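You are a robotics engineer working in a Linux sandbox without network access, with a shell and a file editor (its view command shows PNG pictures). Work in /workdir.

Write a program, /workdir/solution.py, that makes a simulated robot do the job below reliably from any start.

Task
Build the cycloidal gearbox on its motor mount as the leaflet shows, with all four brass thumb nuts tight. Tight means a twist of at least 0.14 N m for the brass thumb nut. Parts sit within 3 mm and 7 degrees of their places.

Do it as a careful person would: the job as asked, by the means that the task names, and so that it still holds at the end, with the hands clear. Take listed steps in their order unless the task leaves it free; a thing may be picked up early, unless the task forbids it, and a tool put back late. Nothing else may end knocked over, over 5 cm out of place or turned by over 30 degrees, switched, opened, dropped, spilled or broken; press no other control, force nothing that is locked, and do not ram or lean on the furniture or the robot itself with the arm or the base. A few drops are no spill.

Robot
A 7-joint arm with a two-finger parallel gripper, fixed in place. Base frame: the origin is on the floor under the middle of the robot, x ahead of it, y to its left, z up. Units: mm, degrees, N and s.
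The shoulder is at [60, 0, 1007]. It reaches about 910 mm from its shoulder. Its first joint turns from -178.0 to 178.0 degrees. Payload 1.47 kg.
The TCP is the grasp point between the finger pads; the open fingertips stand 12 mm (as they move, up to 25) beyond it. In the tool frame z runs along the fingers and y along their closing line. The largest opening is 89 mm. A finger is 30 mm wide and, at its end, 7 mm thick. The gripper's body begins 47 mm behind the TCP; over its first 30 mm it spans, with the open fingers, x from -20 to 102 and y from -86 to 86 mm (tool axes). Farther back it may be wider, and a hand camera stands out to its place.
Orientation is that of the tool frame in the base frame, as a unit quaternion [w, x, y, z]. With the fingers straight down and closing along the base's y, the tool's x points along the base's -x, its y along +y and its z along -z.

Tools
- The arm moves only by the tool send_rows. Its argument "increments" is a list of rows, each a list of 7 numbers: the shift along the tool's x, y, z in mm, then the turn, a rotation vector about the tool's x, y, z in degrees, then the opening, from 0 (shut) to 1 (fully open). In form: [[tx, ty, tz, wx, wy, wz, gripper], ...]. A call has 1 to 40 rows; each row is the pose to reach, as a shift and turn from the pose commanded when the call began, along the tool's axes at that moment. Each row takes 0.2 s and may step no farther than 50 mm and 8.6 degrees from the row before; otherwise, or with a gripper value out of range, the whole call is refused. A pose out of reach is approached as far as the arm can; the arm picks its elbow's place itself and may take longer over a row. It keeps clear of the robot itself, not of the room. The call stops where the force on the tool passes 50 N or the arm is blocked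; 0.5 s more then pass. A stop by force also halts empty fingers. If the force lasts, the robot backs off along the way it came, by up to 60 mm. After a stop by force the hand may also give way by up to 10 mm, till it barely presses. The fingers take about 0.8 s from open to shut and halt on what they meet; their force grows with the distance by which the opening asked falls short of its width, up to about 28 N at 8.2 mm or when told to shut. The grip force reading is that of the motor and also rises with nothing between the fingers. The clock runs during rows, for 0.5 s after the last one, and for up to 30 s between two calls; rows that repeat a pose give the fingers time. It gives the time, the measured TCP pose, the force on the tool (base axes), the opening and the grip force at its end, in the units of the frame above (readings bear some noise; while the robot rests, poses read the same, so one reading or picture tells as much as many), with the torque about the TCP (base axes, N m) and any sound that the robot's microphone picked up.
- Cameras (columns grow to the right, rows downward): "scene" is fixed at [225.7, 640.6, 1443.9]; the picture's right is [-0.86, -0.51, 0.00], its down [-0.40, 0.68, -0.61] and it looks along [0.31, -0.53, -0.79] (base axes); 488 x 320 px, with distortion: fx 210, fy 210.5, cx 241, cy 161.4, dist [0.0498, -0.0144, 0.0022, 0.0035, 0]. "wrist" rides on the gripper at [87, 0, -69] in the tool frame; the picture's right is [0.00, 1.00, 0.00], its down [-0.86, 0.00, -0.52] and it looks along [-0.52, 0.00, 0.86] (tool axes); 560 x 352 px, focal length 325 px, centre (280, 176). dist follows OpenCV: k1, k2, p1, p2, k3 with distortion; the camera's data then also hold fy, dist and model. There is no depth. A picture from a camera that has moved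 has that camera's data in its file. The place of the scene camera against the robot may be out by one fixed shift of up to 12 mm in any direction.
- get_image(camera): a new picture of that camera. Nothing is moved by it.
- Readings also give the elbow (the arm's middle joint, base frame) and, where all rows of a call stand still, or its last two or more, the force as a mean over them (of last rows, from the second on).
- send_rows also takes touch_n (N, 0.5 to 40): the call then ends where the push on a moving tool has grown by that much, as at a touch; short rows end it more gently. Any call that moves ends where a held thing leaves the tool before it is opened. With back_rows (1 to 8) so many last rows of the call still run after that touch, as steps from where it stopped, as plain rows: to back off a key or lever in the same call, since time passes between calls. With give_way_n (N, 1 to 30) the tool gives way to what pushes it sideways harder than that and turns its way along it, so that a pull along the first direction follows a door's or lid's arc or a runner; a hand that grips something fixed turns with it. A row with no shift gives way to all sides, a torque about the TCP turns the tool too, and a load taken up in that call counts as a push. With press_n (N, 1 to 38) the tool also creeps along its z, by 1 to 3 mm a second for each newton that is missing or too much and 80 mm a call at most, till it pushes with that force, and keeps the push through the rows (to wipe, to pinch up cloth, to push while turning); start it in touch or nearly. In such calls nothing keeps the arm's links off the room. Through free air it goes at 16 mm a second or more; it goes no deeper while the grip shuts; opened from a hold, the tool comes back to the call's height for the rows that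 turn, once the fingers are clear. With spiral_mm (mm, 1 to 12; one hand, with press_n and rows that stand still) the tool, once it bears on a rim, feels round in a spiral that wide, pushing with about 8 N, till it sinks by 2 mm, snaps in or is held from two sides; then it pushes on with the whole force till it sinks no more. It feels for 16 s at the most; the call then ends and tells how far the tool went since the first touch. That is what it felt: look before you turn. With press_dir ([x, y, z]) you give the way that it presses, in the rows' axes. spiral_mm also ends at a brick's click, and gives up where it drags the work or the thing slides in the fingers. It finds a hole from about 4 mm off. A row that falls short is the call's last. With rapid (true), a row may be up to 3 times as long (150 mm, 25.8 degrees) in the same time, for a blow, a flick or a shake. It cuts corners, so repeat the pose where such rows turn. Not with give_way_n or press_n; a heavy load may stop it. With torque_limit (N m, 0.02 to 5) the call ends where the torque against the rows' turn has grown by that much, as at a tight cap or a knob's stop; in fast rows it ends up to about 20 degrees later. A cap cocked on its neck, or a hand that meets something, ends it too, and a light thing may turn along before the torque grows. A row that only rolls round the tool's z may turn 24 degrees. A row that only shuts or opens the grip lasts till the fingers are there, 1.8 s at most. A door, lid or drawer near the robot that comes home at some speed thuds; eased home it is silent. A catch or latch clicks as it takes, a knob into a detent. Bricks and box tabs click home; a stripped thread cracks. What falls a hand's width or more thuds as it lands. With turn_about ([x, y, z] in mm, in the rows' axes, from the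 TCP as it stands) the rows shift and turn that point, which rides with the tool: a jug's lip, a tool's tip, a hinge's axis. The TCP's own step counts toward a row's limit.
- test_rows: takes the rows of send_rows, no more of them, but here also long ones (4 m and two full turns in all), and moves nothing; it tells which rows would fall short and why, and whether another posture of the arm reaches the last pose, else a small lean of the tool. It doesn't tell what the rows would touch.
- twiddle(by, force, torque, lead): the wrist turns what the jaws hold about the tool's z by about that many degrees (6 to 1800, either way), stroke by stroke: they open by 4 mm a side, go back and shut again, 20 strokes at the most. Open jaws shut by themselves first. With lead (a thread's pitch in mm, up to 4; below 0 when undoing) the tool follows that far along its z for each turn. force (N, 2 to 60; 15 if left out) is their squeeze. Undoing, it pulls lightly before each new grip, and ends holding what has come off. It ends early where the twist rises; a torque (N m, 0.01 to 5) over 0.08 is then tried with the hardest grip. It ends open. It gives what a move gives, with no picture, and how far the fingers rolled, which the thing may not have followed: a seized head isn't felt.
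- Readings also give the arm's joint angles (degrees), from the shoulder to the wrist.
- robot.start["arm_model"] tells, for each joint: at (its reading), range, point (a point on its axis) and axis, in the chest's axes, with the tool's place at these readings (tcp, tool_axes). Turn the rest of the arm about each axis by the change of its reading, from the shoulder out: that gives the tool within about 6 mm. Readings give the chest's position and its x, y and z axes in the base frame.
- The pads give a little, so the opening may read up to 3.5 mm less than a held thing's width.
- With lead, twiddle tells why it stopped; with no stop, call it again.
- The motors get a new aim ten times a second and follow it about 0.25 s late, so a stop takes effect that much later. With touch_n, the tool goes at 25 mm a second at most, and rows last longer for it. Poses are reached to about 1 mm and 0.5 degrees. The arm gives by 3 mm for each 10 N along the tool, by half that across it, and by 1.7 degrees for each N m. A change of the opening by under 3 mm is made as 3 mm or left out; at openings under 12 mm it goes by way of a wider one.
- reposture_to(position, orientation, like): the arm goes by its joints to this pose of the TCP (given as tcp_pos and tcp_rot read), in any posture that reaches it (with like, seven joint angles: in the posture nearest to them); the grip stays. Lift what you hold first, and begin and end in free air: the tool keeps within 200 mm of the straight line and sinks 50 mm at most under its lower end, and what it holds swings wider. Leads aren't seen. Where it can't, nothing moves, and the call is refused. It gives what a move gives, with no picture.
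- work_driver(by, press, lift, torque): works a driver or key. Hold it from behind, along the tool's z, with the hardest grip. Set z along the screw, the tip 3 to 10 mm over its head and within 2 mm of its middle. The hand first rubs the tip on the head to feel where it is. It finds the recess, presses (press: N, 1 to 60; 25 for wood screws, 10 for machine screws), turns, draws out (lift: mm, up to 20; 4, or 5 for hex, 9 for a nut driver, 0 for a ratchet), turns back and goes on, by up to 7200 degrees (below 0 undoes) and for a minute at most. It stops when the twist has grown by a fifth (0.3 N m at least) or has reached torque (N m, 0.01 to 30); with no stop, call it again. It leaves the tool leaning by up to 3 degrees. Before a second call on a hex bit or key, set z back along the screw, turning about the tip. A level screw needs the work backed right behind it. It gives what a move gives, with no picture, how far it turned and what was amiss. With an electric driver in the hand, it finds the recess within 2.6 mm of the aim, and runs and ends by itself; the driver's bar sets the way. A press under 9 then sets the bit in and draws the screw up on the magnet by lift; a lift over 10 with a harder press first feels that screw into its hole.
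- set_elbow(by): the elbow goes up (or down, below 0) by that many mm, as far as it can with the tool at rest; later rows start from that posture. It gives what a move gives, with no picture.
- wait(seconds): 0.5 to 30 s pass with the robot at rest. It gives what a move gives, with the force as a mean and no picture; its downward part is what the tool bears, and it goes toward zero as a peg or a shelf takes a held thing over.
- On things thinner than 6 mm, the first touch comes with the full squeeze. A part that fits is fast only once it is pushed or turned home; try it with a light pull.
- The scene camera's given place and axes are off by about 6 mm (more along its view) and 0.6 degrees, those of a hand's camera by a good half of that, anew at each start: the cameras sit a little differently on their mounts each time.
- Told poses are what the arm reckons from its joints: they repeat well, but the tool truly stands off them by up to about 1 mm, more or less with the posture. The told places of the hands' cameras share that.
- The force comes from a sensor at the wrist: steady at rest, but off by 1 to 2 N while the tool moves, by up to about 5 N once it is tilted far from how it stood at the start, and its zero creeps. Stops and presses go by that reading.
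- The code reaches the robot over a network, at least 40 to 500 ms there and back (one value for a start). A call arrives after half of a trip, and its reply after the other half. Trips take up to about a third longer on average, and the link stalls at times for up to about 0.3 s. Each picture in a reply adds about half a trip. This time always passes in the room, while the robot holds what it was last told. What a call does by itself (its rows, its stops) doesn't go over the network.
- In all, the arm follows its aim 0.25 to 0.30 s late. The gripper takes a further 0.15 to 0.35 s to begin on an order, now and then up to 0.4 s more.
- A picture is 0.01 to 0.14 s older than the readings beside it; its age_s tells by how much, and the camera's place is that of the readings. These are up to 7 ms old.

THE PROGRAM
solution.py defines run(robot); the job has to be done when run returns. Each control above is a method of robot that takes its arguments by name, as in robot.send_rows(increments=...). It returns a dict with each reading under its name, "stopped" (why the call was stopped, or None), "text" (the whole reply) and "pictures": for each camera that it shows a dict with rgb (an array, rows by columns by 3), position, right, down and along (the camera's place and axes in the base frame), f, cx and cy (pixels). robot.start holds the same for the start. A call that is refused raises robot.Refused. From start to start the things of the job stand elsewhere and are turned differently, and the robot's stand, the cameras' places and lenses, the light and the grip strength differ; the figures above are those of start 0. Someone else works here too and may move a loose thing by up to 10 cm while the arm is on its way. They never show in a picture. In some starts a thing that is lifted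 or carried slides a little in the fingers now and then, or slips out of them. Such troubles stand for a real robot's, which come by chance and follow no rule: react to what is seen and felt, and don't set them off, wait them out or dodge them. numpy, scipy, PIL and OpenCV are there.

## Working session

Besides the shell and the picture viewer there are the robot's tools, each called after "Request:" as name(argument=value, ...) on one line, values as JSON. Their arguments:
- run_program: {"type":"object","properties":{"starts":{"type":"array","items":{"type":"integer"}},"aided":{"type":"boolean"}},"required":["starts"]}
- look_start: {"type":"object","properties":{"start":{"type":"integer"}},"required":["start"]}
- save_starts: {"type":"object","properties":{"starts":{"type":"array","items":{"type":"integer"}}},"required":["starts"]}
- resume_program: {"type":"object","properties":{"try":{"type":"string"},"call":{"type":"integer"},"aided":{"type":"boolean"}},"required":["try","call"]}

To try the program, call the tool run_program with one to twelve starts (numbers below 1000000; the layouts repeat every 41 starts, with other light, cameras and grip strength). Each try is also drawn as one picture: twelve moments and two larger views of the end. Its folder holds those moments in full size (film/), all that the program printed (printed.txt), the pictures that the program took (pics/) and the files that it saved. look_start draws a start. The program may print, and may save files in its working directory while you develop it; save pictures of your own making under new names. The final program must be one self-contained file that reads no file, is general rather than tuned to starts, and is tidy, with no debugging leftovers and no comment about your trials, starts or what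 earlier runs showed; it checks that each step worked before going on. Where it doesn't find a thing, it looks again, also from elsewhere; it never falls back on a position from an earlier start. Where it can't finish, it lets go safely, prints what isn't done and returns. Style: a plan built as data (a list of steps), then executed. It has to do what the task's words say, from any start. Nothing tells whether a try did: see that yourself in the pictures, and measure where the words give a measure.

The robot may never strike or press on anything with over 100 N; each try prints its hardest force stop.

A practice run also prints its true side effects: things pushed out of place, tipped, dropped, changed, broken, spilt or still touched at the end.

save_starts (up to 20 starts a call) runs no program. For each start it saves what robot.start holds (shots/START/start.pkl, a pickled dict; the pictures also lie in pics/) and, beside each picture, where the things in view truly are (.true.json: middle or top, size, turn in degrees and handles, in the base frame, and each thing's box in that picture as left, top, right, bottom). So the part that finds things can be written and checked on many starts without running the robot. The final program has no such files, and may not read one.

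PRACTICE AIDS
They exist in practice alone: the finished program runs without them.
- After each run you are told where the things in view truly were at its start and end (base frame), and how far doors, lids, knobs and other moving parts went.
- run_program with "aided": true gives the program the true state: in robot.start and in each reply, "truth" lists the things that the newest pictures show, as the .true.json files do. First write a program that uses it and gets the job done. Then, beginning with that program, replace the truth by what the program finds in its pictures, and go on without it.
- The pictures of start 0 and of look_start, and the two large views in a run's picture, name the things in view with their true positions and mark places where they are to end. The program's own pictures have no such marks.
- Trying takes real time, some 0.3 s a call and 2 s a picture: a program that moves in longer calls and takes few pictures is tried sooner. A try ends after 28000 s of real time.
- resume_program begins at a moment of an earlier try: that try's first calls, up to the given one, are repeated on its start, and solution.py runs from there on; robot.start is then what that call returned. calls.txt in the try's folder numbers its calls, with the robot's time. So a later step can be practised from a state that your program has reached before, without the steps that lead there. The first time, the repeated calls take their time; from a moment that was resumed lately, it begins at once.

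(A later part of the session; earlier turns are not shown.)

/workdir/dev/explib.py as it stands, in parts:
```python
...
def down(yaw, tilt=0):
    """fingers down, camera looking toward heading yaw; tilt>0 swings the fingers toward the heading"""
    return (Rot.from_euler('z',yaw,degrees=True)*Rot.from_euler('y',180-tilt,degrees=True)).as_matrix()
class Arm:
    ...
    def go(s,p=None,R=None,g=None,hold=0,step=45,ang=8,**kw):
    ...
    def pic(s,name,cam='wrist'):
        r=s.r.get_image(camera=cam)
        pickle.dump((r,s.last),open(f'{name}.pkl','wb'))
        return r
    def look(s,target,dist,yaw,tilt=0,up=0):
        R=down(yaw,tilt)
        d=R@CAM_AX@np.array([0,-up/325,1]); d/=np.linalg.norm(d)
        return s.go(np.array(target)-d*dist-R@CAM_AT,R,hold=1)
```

View /workdir/pics/a.png

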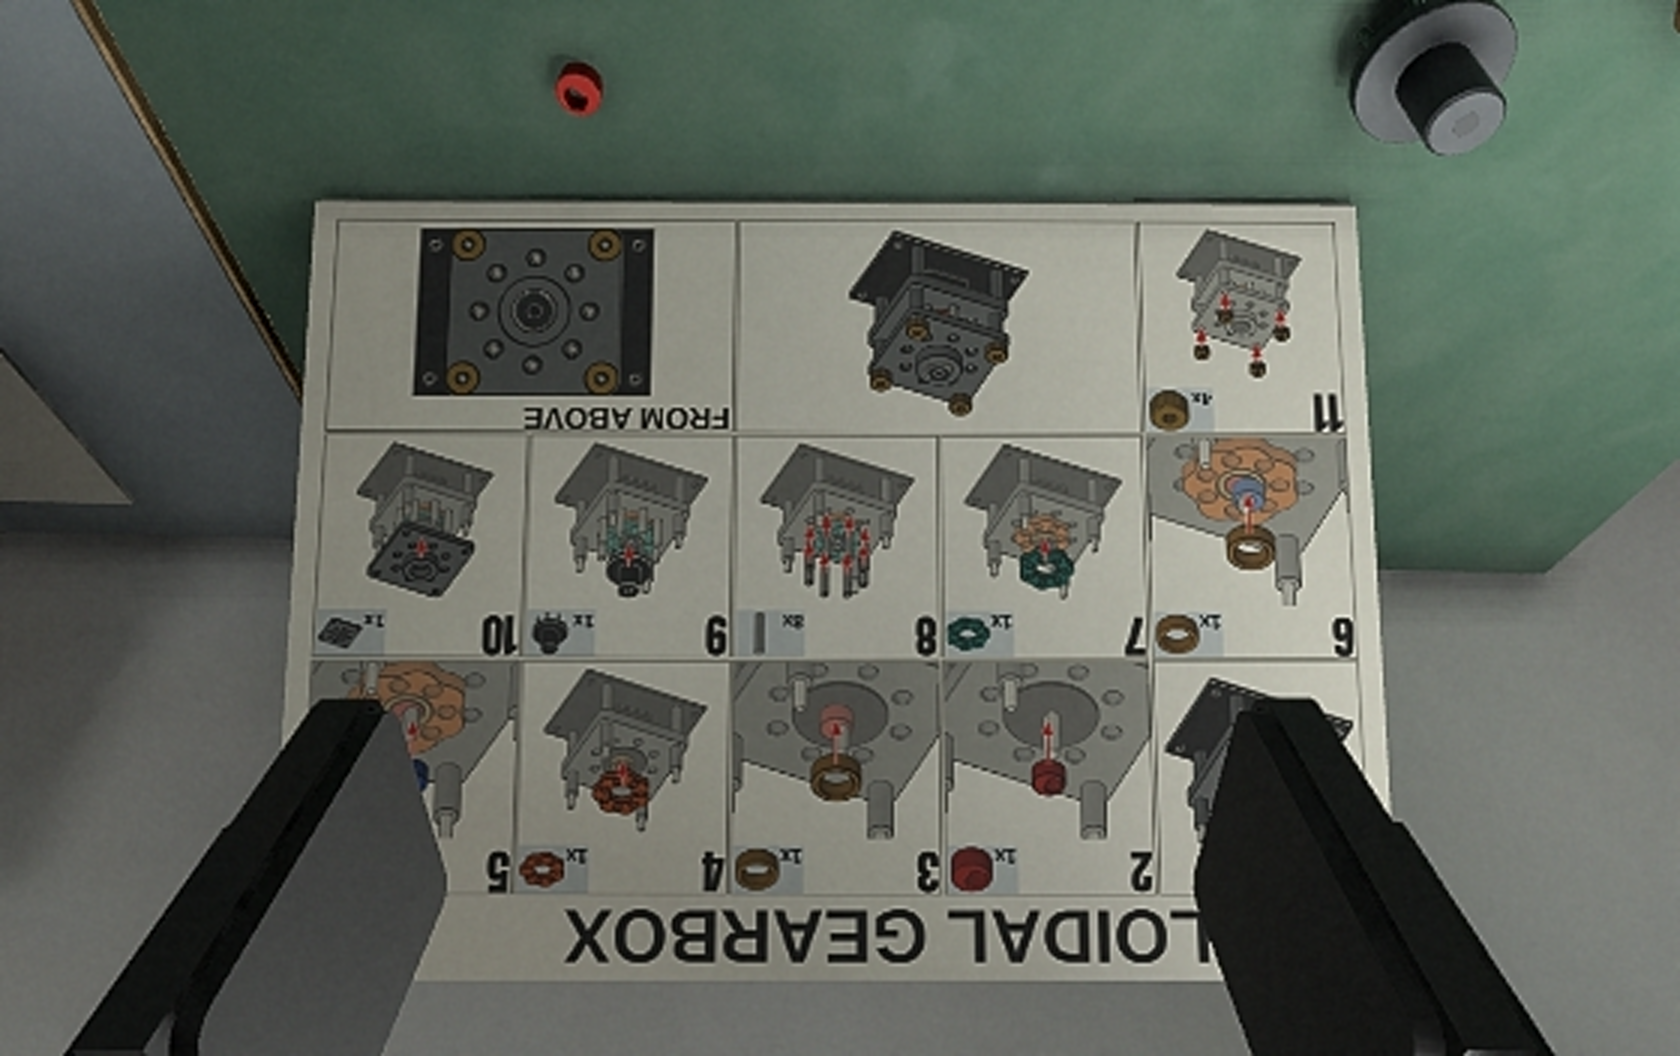

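View /workdir/pics/l00.png

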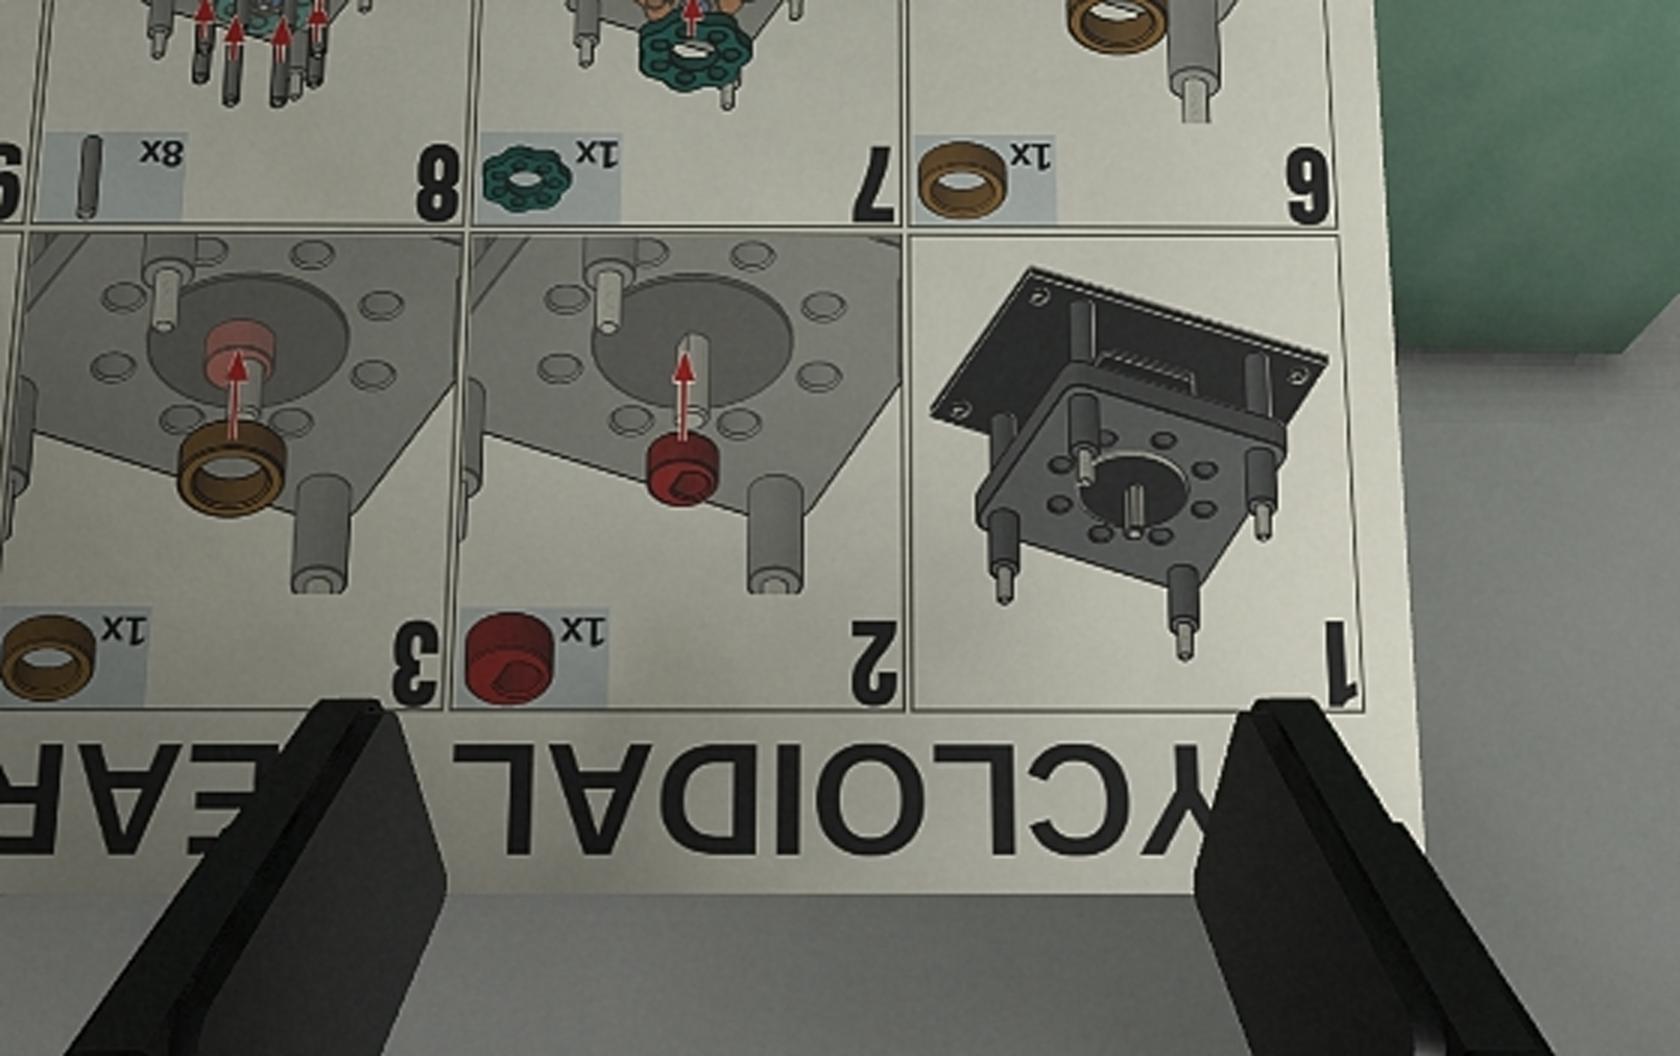

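```bash
cd /workdir && python3 - <<'E'
import cv2,numpy as np
def L(n): 
    im=cv2.imread(f'pics/l{n}.png')[::-1,::-1]
    return (255*(im/255.)**0.65).astype(np.uint8)
cv2.imwrite('pics/a.png',np.vstack([L('10')[200:900],L('11')[200:900]]))
cv2.imwrite('pics/b.png',np.vstack([L('12')[0:900],L('22')[300:900]]))
E
```

```text
(no output)
```

View /workdir/pics/a.png

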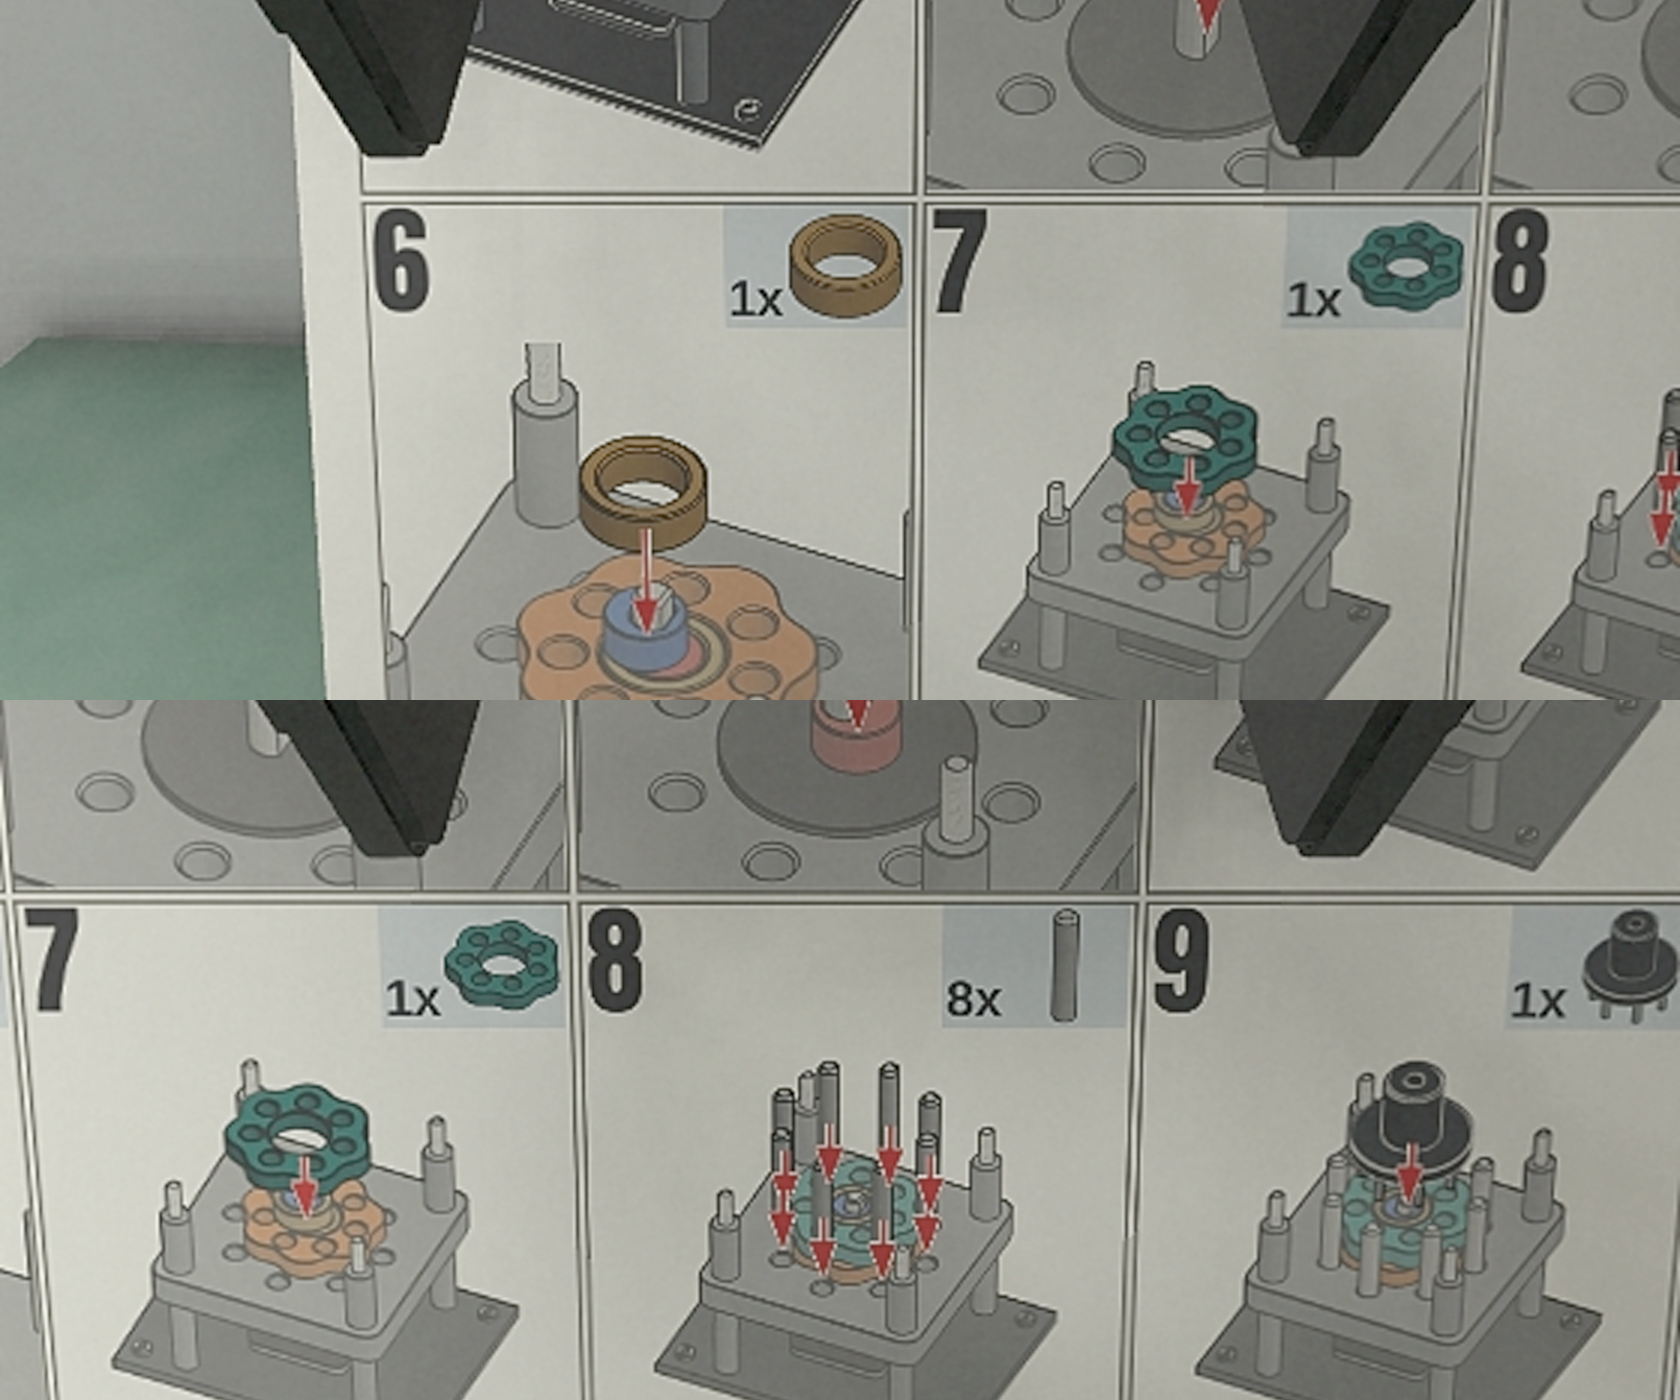

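View /workdir/pics/b.png

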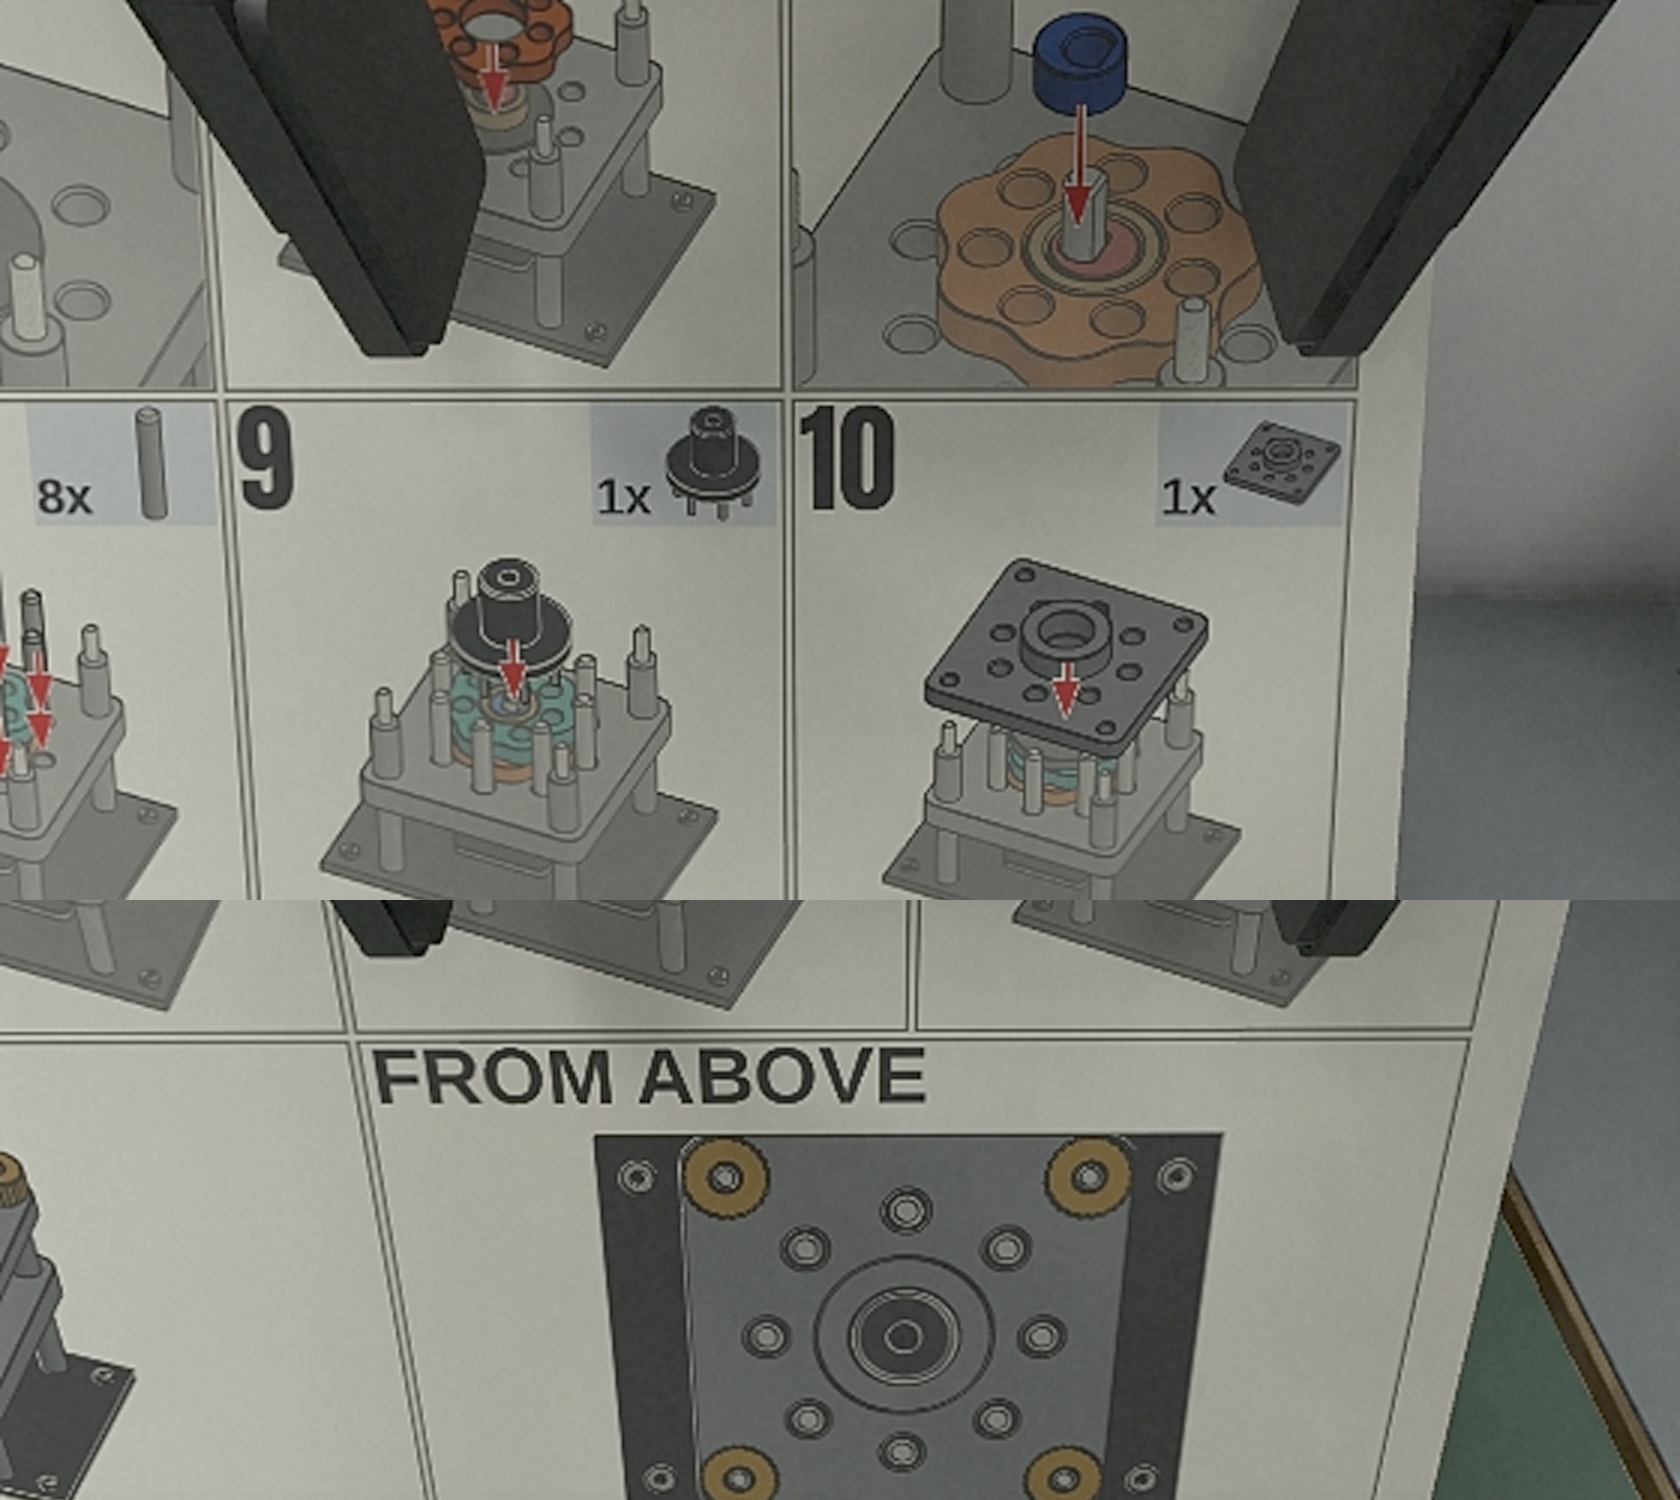

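```bash
cd /workdir && cat > dev/util.py <<'E'
import pickle, numpy as np, cv2, json, glob
from scipy.spatial.transform import Rotation as Rot
np.set_printoptions(suppress=True,precision=3,linewidth=180)
def ray(p,u,v):
    K=np.array([[p['f'],0,p['cx']],[0,p.get('fy',p['f']),p['cy']],[0,0,1]])
    x,y=cv2.undistortPoints(np.array([[[u,v]]],float),K,np.array(p.get('dist',np.zeros(5)))).ravel()
    return p['right']*x+p['down']*y+p['along']
def onz(p,u,v,z):
    r=ray(p,u,v); return p['position']+r*(z-p['position'][2])/r[2]
def load(f,cam='wrist'):
    r,l=pickle.load(open(f,'rb')); return r['pictures'][cam],l
def montage(ims,n,name='pics/a.png',scale=1,gamma=1):
    ims=[np.dstack([i]*3) if i.ndim==2 else i for i in ims]
    ims=[cv2.resize(i,None,fx=scale,fy=scale,interpolation=cv2.INTER_CUBIC if scale>1 else cv2.INTER_AREA) for i in ims]
    h=max(i.shape[0] for i in ims); w=max(i.shape[1] for i in ims)
    ims=[np.pad(i,((0,h-i.shape[0]),(0,w-i.shape[1]),(0,0))) for i in ims]
    while len(ims)%n: ims.append(ims[0]*0)
    m=np.vstack([np.hstack(ims[i:i+n]) for i in range(0,len(ims),n)])
    m=(255*(np.clip(m,0,255)/255.)**gamma).astype(np.uint8)
    cv2.imwrite('/workdir/'+name,m[:,:,::-1])
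E
python3 -c "
import sys; sys.path.insert(0,'dev')
from util import *
p=pickle.load(open('shots/26/start.pkl','rb'))['pictures']['scene']
print(onz(p,273,203,810),onz(p,200,250,760))
"
cat dev/explib.py > solution.py; cat >> solution.py <<'E'
def run(robot):
    a=Arm(robot)
    R=down(228); x,y,z,w=Rot.from_matrix(R).as_quat()
    r=robot.reposture_to(position=[370,400,1050],orientation=[w,x,y,z],like=[52,0,0,100,0,80,0]); print(r['text']); a.last=r
    a.p,a.R=np.array([370,400,1050.]),R
    a.pic('over')
    m=np.array([362,395,810.])
    for k,(yaw,tilt,d) in enumerate([(228,0,200),(228,-31,190),(138,0,200),(318,0,200),(228,15,210)]):
        a.look(m,d,yaw,tilt); a.pic(f'm{k}')
    a.look(m,220,228,0)
    for d in ([0.2,0,0],[0.2,0,0],[0.2,0,0],[-0.2,0,0],[-0.2,0,0],[-0.2,0,0],[0,0.3,0],[0,0.3,0],[0,-0.3,0],[0,-0.3,0],[0,0,10],[0,0,0],[0,0,-10],[0,0,0],[10,0,0],[-10,0,0],[0,10,0],[0,-10,0]):
        a.go(a.p+d)
    for n,p in dict(red=[600,383,749],blue=[420,343,749],nut=[477,347,754],orange=[546,235,749],bush=[445,172,749],teal=[371,144,749],cover=[225,334,748],rack=[245,620,790],flange=[369,571,760]).items():
        a.go([a.p[0],a.p[1],950],down(228))
        a.go([p[0],p[1],950],down(228))
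        yaw=138 if n in('red','blue','nut') else 228
        big=n in('cover','rack','flange')
        a.look(p,250 if n=='blue' else 170 if big else 140,yaw,0); a.pic(n+'0')
        if n=='flange':
            a.look(p,180,yaw+40,25); a.pic(n+'1')
        elif n!='blue':
            a.look(p,170 if big else 145,yaw,-25); a.pic(n+'1')
    a.go([a.p[0],a.p[1],950],down(228))
E
```

```text
[336.734 409.963 810.   ] [220.257 613.713 760.   ]
```

```bash
cd /workdir && sed -i 's/m=np.array(\[362,395,810.\])/m=np.array([337,410,810.])/; s/rack=\[245,620,790\]/rack=[220,614,790]/; s/cover=\[225,334,748\]/cover=[225,334,775]/' solution.py
```

```text
(no output)
```

Request:
run_program(starts=[26], aided=true)

```text
start 26: the program ran to its end; ended at 111 s after 84 calls; force stops 0; side effects: none; picture: runs/006_start26/film.png
truly, at the start (base frame, mm): red cam middle [600.0, 383.0, 744.0], turned -173.0 degrees; bronze bush middle [445.0, 172.0, 744.0], turned -139.0 degrees; orange lobed disc middle [546.0, 235.0, 744.0], turned -102.0 degrees; blue cam middle [420.0, 343.0, 744.0], turned 71.0 degrees; bronze bush middle [458.0, 86.0, 744.0], turned -180.0 degrees; teal lobed disc middle [371.0, 144.0, 744.0], turned -7.0 degrees; dark output flange middle [369.0, 571.0, 766.0], turned -53.0 degrees; square gearbox cover middle [225.0, 334.0, 752.0], turned 47.0 degrees; brass thumb nut middle [183.0, 494.0, 747.0], turned 168.0 degrees; brass thumb nut middle [388.0, 504.0, 747.0], turned -98.0 degrees; brass thumb nut middle [255.0, 479.0, 747.0], turned 67.0 degrees; brass thumb nut middle [477.0, 347.0, 747.0], turned -25.0 degrees; gearbox leaflet middle [628.0, 553.0, 873.0], turned -42.0 degrees; black relay middle [693.0,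 134.0, 757.0], turned 47.0 degrees
truly, at the end (base frame, mm): red cam middle [600.0, 383.0, 744.0], turned -173.0 degrees; bronze bush middle [445.0, 172.0, 744.0], turned -139.0 degrees; orange lobed disc middle [546.0, 235.0, 744.0], turned -102.0 degrees; blue cam middle [420.0, 343.0, 744.0], turned 71.0 degrees; teal lobed disc middle [371.0, 144.0, 744.0], turned -7.0 degrees; steel ring pin middle [184.0, 613.0, 768.0], turned -16.0 degrees; steel ring pin middle [213.0, 604.0, 768.0], turned -16.0 degrees; steel ring pin middle [242.0, 596.0, 768.0], turned -16.0 degrees; steel ring pin middle [271.0, 588.0, 768.0], turned -16.0 degrees; steel ring pin middle [193.0, 643.0, 768.0], turned -16.0 degrees; steel ring pin middle [222.0, 635.0, 768.0], turned -16.0 degrees; steel ring pin middle [251.0, 627.0, 768.0], turned -16.0 degrees; steel ring pin middle [280.0, 619.0, 768.0], turned -16.0 degrees; dark output flange middle [369.0, 571.0, 766.0], turned -53.0 degrees; square gearbox cover middle [225.0, 334.0, 752.0], turned 47.0 degrees; brass thumb nut middle [183.0, 494.0, 747.0], turned 168.0 degrees
61.1 799.9] err [ 1.41 -0.2   1.34] [-0.26  0.01  0.16] F [-0.4, -0.3, 0.3] M [0.05, -0.07, 0.0] w 88.8 0.1 t 74.4 None []
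go [422.1 146.5 793.9] err [0.72 0.36 0.73] [-0.06 -0.21  0.1 ] F [0.2, -0.1, -0.2] M [0.01, 0.07, -0.03] w 88.8 0.1 t 76.5 None []
go [422.1 146.5 950. ] err [0.62 0.66 1.2 ] [-0.37 -0.29  0.01] F [-0.3, -0.3, -0.1] M [0.05, -0.05, 0.01] w 88.8 0.1 t 78.9 None []
go [371. 144. 950.] err [0.3 0.7 1. ] [-0.37 -0.29  0.01] F [-0.4, -0.6, -0.2] M [0.09, -0.05, 0.0] w 88.8 0.1 t 80.0 None []
go [361.2 133.1 799.9] err [ 1.71 -0.8   0.94] [-0.36 -0.04  0.01] F [-0.1, 0.1, 0.4] M [-0.01, -0.02, 0.0] w 88.8 0.0 t 81.8 None []
go [348.1 118.5 793.9] err [ 1.22 -0.04  0.83] [-0.23 -0.16  0.19] F [0.0, -0.6, 0.3] M [0.04, 0.08, -0.02] w 88.8 0.0 t 83.8 None []
go [348.1 118.5 950. ] err [1.12 0.66 1.2 ] [-0.22 -0.35  0.31] F [0.1, -0.1, 0.1] M [0.01, 0.01, 0.0] w 88.8 0.0 t 85.7 None []
go [225. 334. 950.] err [ 1.  -0.4 -0.2] [-0.21 -0.09  0.41] F [0.1, -0.2, 0.2] M [0.03, 0.02, 0.0] w 88.8 0.1 t 88.4 None []
go [225.6 334.6 851.5] err [ 0.54 -0.32  0.25] [-0.21 -0.09  0.41] F [-0.3, -0.4, 0.3] M [0.07, -0.05, 0.0] w 88.8 0.0 t 90.0 None []
go [203.9 310.5 844.7] err [ 0.94  0.58 -0.13] [-0.33  0.07  0.16] F [0.0, -0.2, 0.0] M [0.0, 0.06, -0.04] w 88.8 0.0 t 92.8 None []
go [203.9 310.5 950. ] err [0.24 0.18 0.2 ] [-0.06 -0.15 -0.1 ] F [-0.3, -0.1, 0.0] M [0.04, -0.05, -0.01] w 88.8 0.1 t 94.6 None []
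go [220. 614. 950.] err [ 0.4  0.  -0.5] [-0.16 -0.2  -0.1 ] F [-0.1, -0.1, 0.0] M [0.02, -0.02, 0.0] w 88.8 0.1 t 97.5 None []
go [220.6 614.6 866.5] err [ 0.34 -1.12 -0.45] [-0.31 -0.14 -0.1 ] F [-0.1, -0.3, 0.1] M [0.05, -0.01, 0.0] w 88.8 0.1 t 98.8 None []
go [198.9 590.5 859.7] err [ 0.24  0.28 -1.03] [-0.23 -0.16  0.19] F [0.3, -0.4, 0.0] M [0.02, 0.1, -0.02] w 88.8 0.2 t 101.6 None []
go [198.9 590.5 950. ] err [-0.26  0.48 -1.5 ] [ 0.05 -0.1   0.16] F [-0.5, -0.3, 0.4] M [0.04, -0.06, 0.0] w 88.8 0.1 t 103.5 None []
go [369. 571. 950.] err [-0.1  0.3 -1.4] [-0.05  0.1   0.31] F [-0.1, 0.2, 0.0] M [-0.03, 0.0, 0.0] w 88.8 0.1 t 105.1 None []
go [369.6 571.6 836.5] err [ 0.54 -0.42 -0.95] [-0.1  -0.05  0.16] F [0.1, -0.5, 0.0] M [0.08, 0.01, 0.0] w 88.8 0.0 t 106.7 None []
go [370.4 612.4 834.6] err [ -0.95 -22.19  -0.4 ] [ 11.99  -5.12 -20.19] F [-0.1, -0.2, -0.5] M [0.0, -0.02, 0.01] w 88.8 0.0 t 108.5 None []
go [369.5 590.2 950. ] err [-0.3 -0.8  0.1] [-0.01 -0.26  0.16] F [0.2, -0.2, 0.2] M [0.02, 0.04, 0.0] w 88.8 0.1 t 110.5 None []
```

```bash
cd /workdir && head -42 runs/006_start26/printed.txt | cut -c1-110; python3 - <<'E'
import sys; sys.path.insert(0,'dev')
from util import *
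D='runs/006_start26/'
print(load(D+'flange1.pkl')[1]['text'])
montage([load(D+n+'.pkl')[0]['rgb'] for n in ['over','m0','m1','m2','m3','m4']],2,scale=1.5)
montage([load(D+n+'.pkl')[0]['rgb'][176-45:176+45,280-45:280+45] for n in ['red0','red1','blue0','nut0','nut1','bush0','bush1']],4,scale=4,name='pics/b.png')
montage([load(D+n+'.pkl')[0]['rgb'][176-140:176+140,280-140:280+140] for n in ['orange0','orange1','teal0','teal1','cover0','cover1','rack0','rack1','flange0','flange1']],4,scale=1.5,name='pics/c.png')
E
```

```text
time_s: 3.7
tcp_pos: [370.1, 400.4, 1049.5]
tcp_rot: [0.0, 0.914, 0.406, -0.002]
contact_force: [-0.2, -0.3, -0.2]
moment: [0.04, -0.04, 0.0]
width: 88.8
finger_force: 0.0
joint angles: [43.3, 5.5, 9.4, 96.9, -0.8, 77.9, 4.9]
elbow: [112.1, 61.0, 1293.9]
chest position: [-0.0, 0.1, 1007.2]
chest axes: [[1.0, 0.0, 0.0], [0.0, 1.0, 0.0], [0.0, 0.0, 1.0]]
go [347.9 422.1 912.2] err [-0.43 -0.24 -1.14] [-0.09  0.21  0.01] F [0.0, 0.0, 0.3] M [0.0, 0.0, 0.0] w 88.8 
go [311.1 381.3 896. ] err [-0.12  0.14  0.55] [-0.09  0.   -0.04] F [0.0, 0.1, 0.1] M [-0.05, 0.08, -0.07] w 
go [349.1 399.1 912.2] err [ 0.26  0.63 -0.24] [-0.15 -0.07  0.16] F [-0.4, -0.2, 0.1] M [0.04, -0.06, 0.0] w 
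go [324.9 420.9 912.2] err [ 8.44 -7.03 -0.14] [ 1.100e-01 -4.000e-02  6.356e+01] F [0.0, -0.2, 0.1] M [0.03, 
go [370.1 446.7 911.5] err [-36.79 -32.85   0.74] [ 17.14  11.68 152.41] F [0.0, -0.1, -0.1] M [0.02, 0.0, 0.0
go [354.8 429.8 929.4] err [-21.55 -15.92 -17.26] [ 2.1000e-01 -8.0000e-02  1.5356e+02] F [-0.1, -0.4, 0.1] M 
go [333.5 413.9 912.1] err [-0.2  0.   0.1] [0. 0. 0.] F [-0.2, -0.5, -0.1] M [0.07, -0.03, -0.01] w 88.8 0.2 
go [333.7 413.9 912.1] err [-0.4  0.   0.1] [0. 0. 0.] F [-0.3, -0.2, 0.1] M [0.03, -0.03, 0.0] w 88.8 0.1 t 2
go [333.9 413.9 912.1] err [ 0.6 -0.3  0.1] [0. 0. 0.] F [-0.1, 0.1, 0.0] M [-0.02, -0.01, 0.0] w 88.8 0.0 t 2
go [333.7 413.9 912.1] err [ 0.8 -0.3  0.2] [0. 0. 0.] F [-0.2, 0.2, 0.1] M [-0.03, -0.02, 0.0] w 88.8 0.1 t 2
go [333.5 413.9 912.1] err [-0.1 -0.1  0.1] [0. 0. 0.] F [0.1, 0.1, 0.1] M [-0.02, 0.01, 0.0] w 88.8 0.1 t 23.
go [333.3 413.9 912.1] err [ 0.2 -0.1  0.1] [0. 0. 0.] F [0.1, 0.1, 0.0] M [-0.02, 0.01, 0.0] w 88.8 0.1 t 23.
go [333.3 414.2 912.1] err [ 0.1 -0.4  0. ] [0. 0. 0.] F [0.4, -0.2, 0.1] M [0.03, 0.06, 0.0] w 88.8 0.0 t 24.
go [333.3 414.5 912.1] err [ 0.2 -0.8  0.1] [0. 0. 0.] F [0.1, 0.2, 0.0] M [-0.02, 0.01, 0.0] w 88.8 0.0 t 25.
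go [333.3 414.2 912.1] err [ 0.2 -0.4  0.1] [0. 0. 0.] F [-0.1, 0.1, 0.3] M [0.0, -0.01, 0.0] w 88.8 0.1 t 26.
go [333.3 413.9 912.1] err [ 0.1 -0.1  0. ] [0. 0. 0.] F [0.2, 0.1, 0.1] M [-0.01, 0.04, 0.01] w 88.8 0.1 t 27
go [333.3 413.9 922.1] err [ 0.2 -0.1 -9.1] [0. 0. 0.] F [0.0, 0.1, -0.1] M [-0.01, 0.0, 0.0] w 88.8 0.1 t 28.
go [333.5 413.8 913. ] err [0. 0. 0.] [0. 0. 0.] F [-0.2, 0.0, -0.2] M [0.01, -0.03, 0.0] w 88.8 0.0 t 29.4 No
go [333.5 413.8 903. ] err [ 0.5 -1.1  0.5] [0. 0. 0.] F [0.1, -0.2, -0.1] M [0.03, 0.02, 0.0] w 88.8 0.0 t 30
go [333.5 413.8 903. ] err [ 0.4 -0.9  0.6] [0. 0. 0.] F [-0.1, -0.5, 0.0] M [0.08, -0.02, 0.0] w 88.8 0.1 t 3
go [343.5 413.8 903. ] err [-0.5 -0.4  0.8] [0. 0. 0.] F [-0.2, 0.0, 0.2] M [0.02, -0.03, -0.01] w 88.8 0.2 t 
go [333.5 413.8 903. ] err [ 0.4 -0.9  0.7] [ 0.02 -0.11 -0.  ] F [0.1, -0.6, 0.2] M [0.1, 0.02, 0.01] w 88.8 
go [333.5 423.8 903. ] err [-0.2 -0.5  0.6] [0. 0. 0.] F [-0.6, -0.4, -0.7] M [0.07, -0.09, 0.01] w 88.8 0.0 t
go [333.5 413.8 903. ] err [-0.8 -1.  -0.2] [ 0.11  0.02 -0.  ] F [0.1, -0.1, 0.3] M [0.01, 0.01, 0.0] w 88.8 
go [333.5 413.8 950. ] err [ -0.4  -1.  -45.9] [ 2.1000e-01 -8.0000e-02  1.5309e+02] F [-0.1, -0.2, 0.1] M [0.
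go [600. 383. 950.] err [-266.9   29.8  -46. ] [  0.27  -0.22 153.09] F [-0.1, -0.4, 0.1] M [0.06, -0.01, 0.0]
go [589.1 392.8 799.9] err [1.   0.49 0.14] [-0.36  0.02  0.16] F [-0.4, -0.4, 0.1] M [0.05, -0.06, 0.0] w 88.
go [574.5 405.9 793.9] err [0.56 1.08 0.43] [-0.19 -0.05 -0.06] F [0.4, -0.5, 0.0] M [0.02, 0.09, 0.01] w 88.8
go [574.5 405.9 950. ] err [-0.14  1.68  1.2 ] [-0.07 -0.41  0.31] F [-0.6, 0.3, -0.3] M [-0.03, -0.07, 0.0] w
go [420. 343. 950.] err [0.4 0.3 0.2] [-0.01 -0.26  0.05] F [-0.4, -0.6, 0.0] M [0.09, -0.06, 0.0] w 88.8 0.0 
go [451.3 314.8 894. ] err [1.16 0.62 0.36] [-0.   -0.    0.06] F [-0.2, -0.3, 0.3] M [0.04, -0.03, -0.01] w 8
time_s: 108.5
tcp_pos: [369.5, 590.2, 834.2]
tcp_rot: [0.077, 0.828, 0.55, -0.077]
contact_force: [-0.1, -0.2, -0.5]
moment: [0.0, -0.02, 0.01]
width: 88.8
finger_force: 0.0
joint angles: [61.6, 71.6, 9.2, 24.6, -11.6, 96.2, -1.8]
elbow: [193.0, 263.0, 1050.0]
out of reach, approached as far as the arm can: row 4 (row 4: the arm is stretched; short by 9.0 mm and 8.0 degrees)
joints allow a turn about the tool's z of: [180.0, -170.0]
chest position: [-0.0, 0.1, 1007.2]
chest axes: [[1.0, 0.0001, 0.0], [-0.0001, 1.0, 0.0], [0.0, 0.0, 1.0]]
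```

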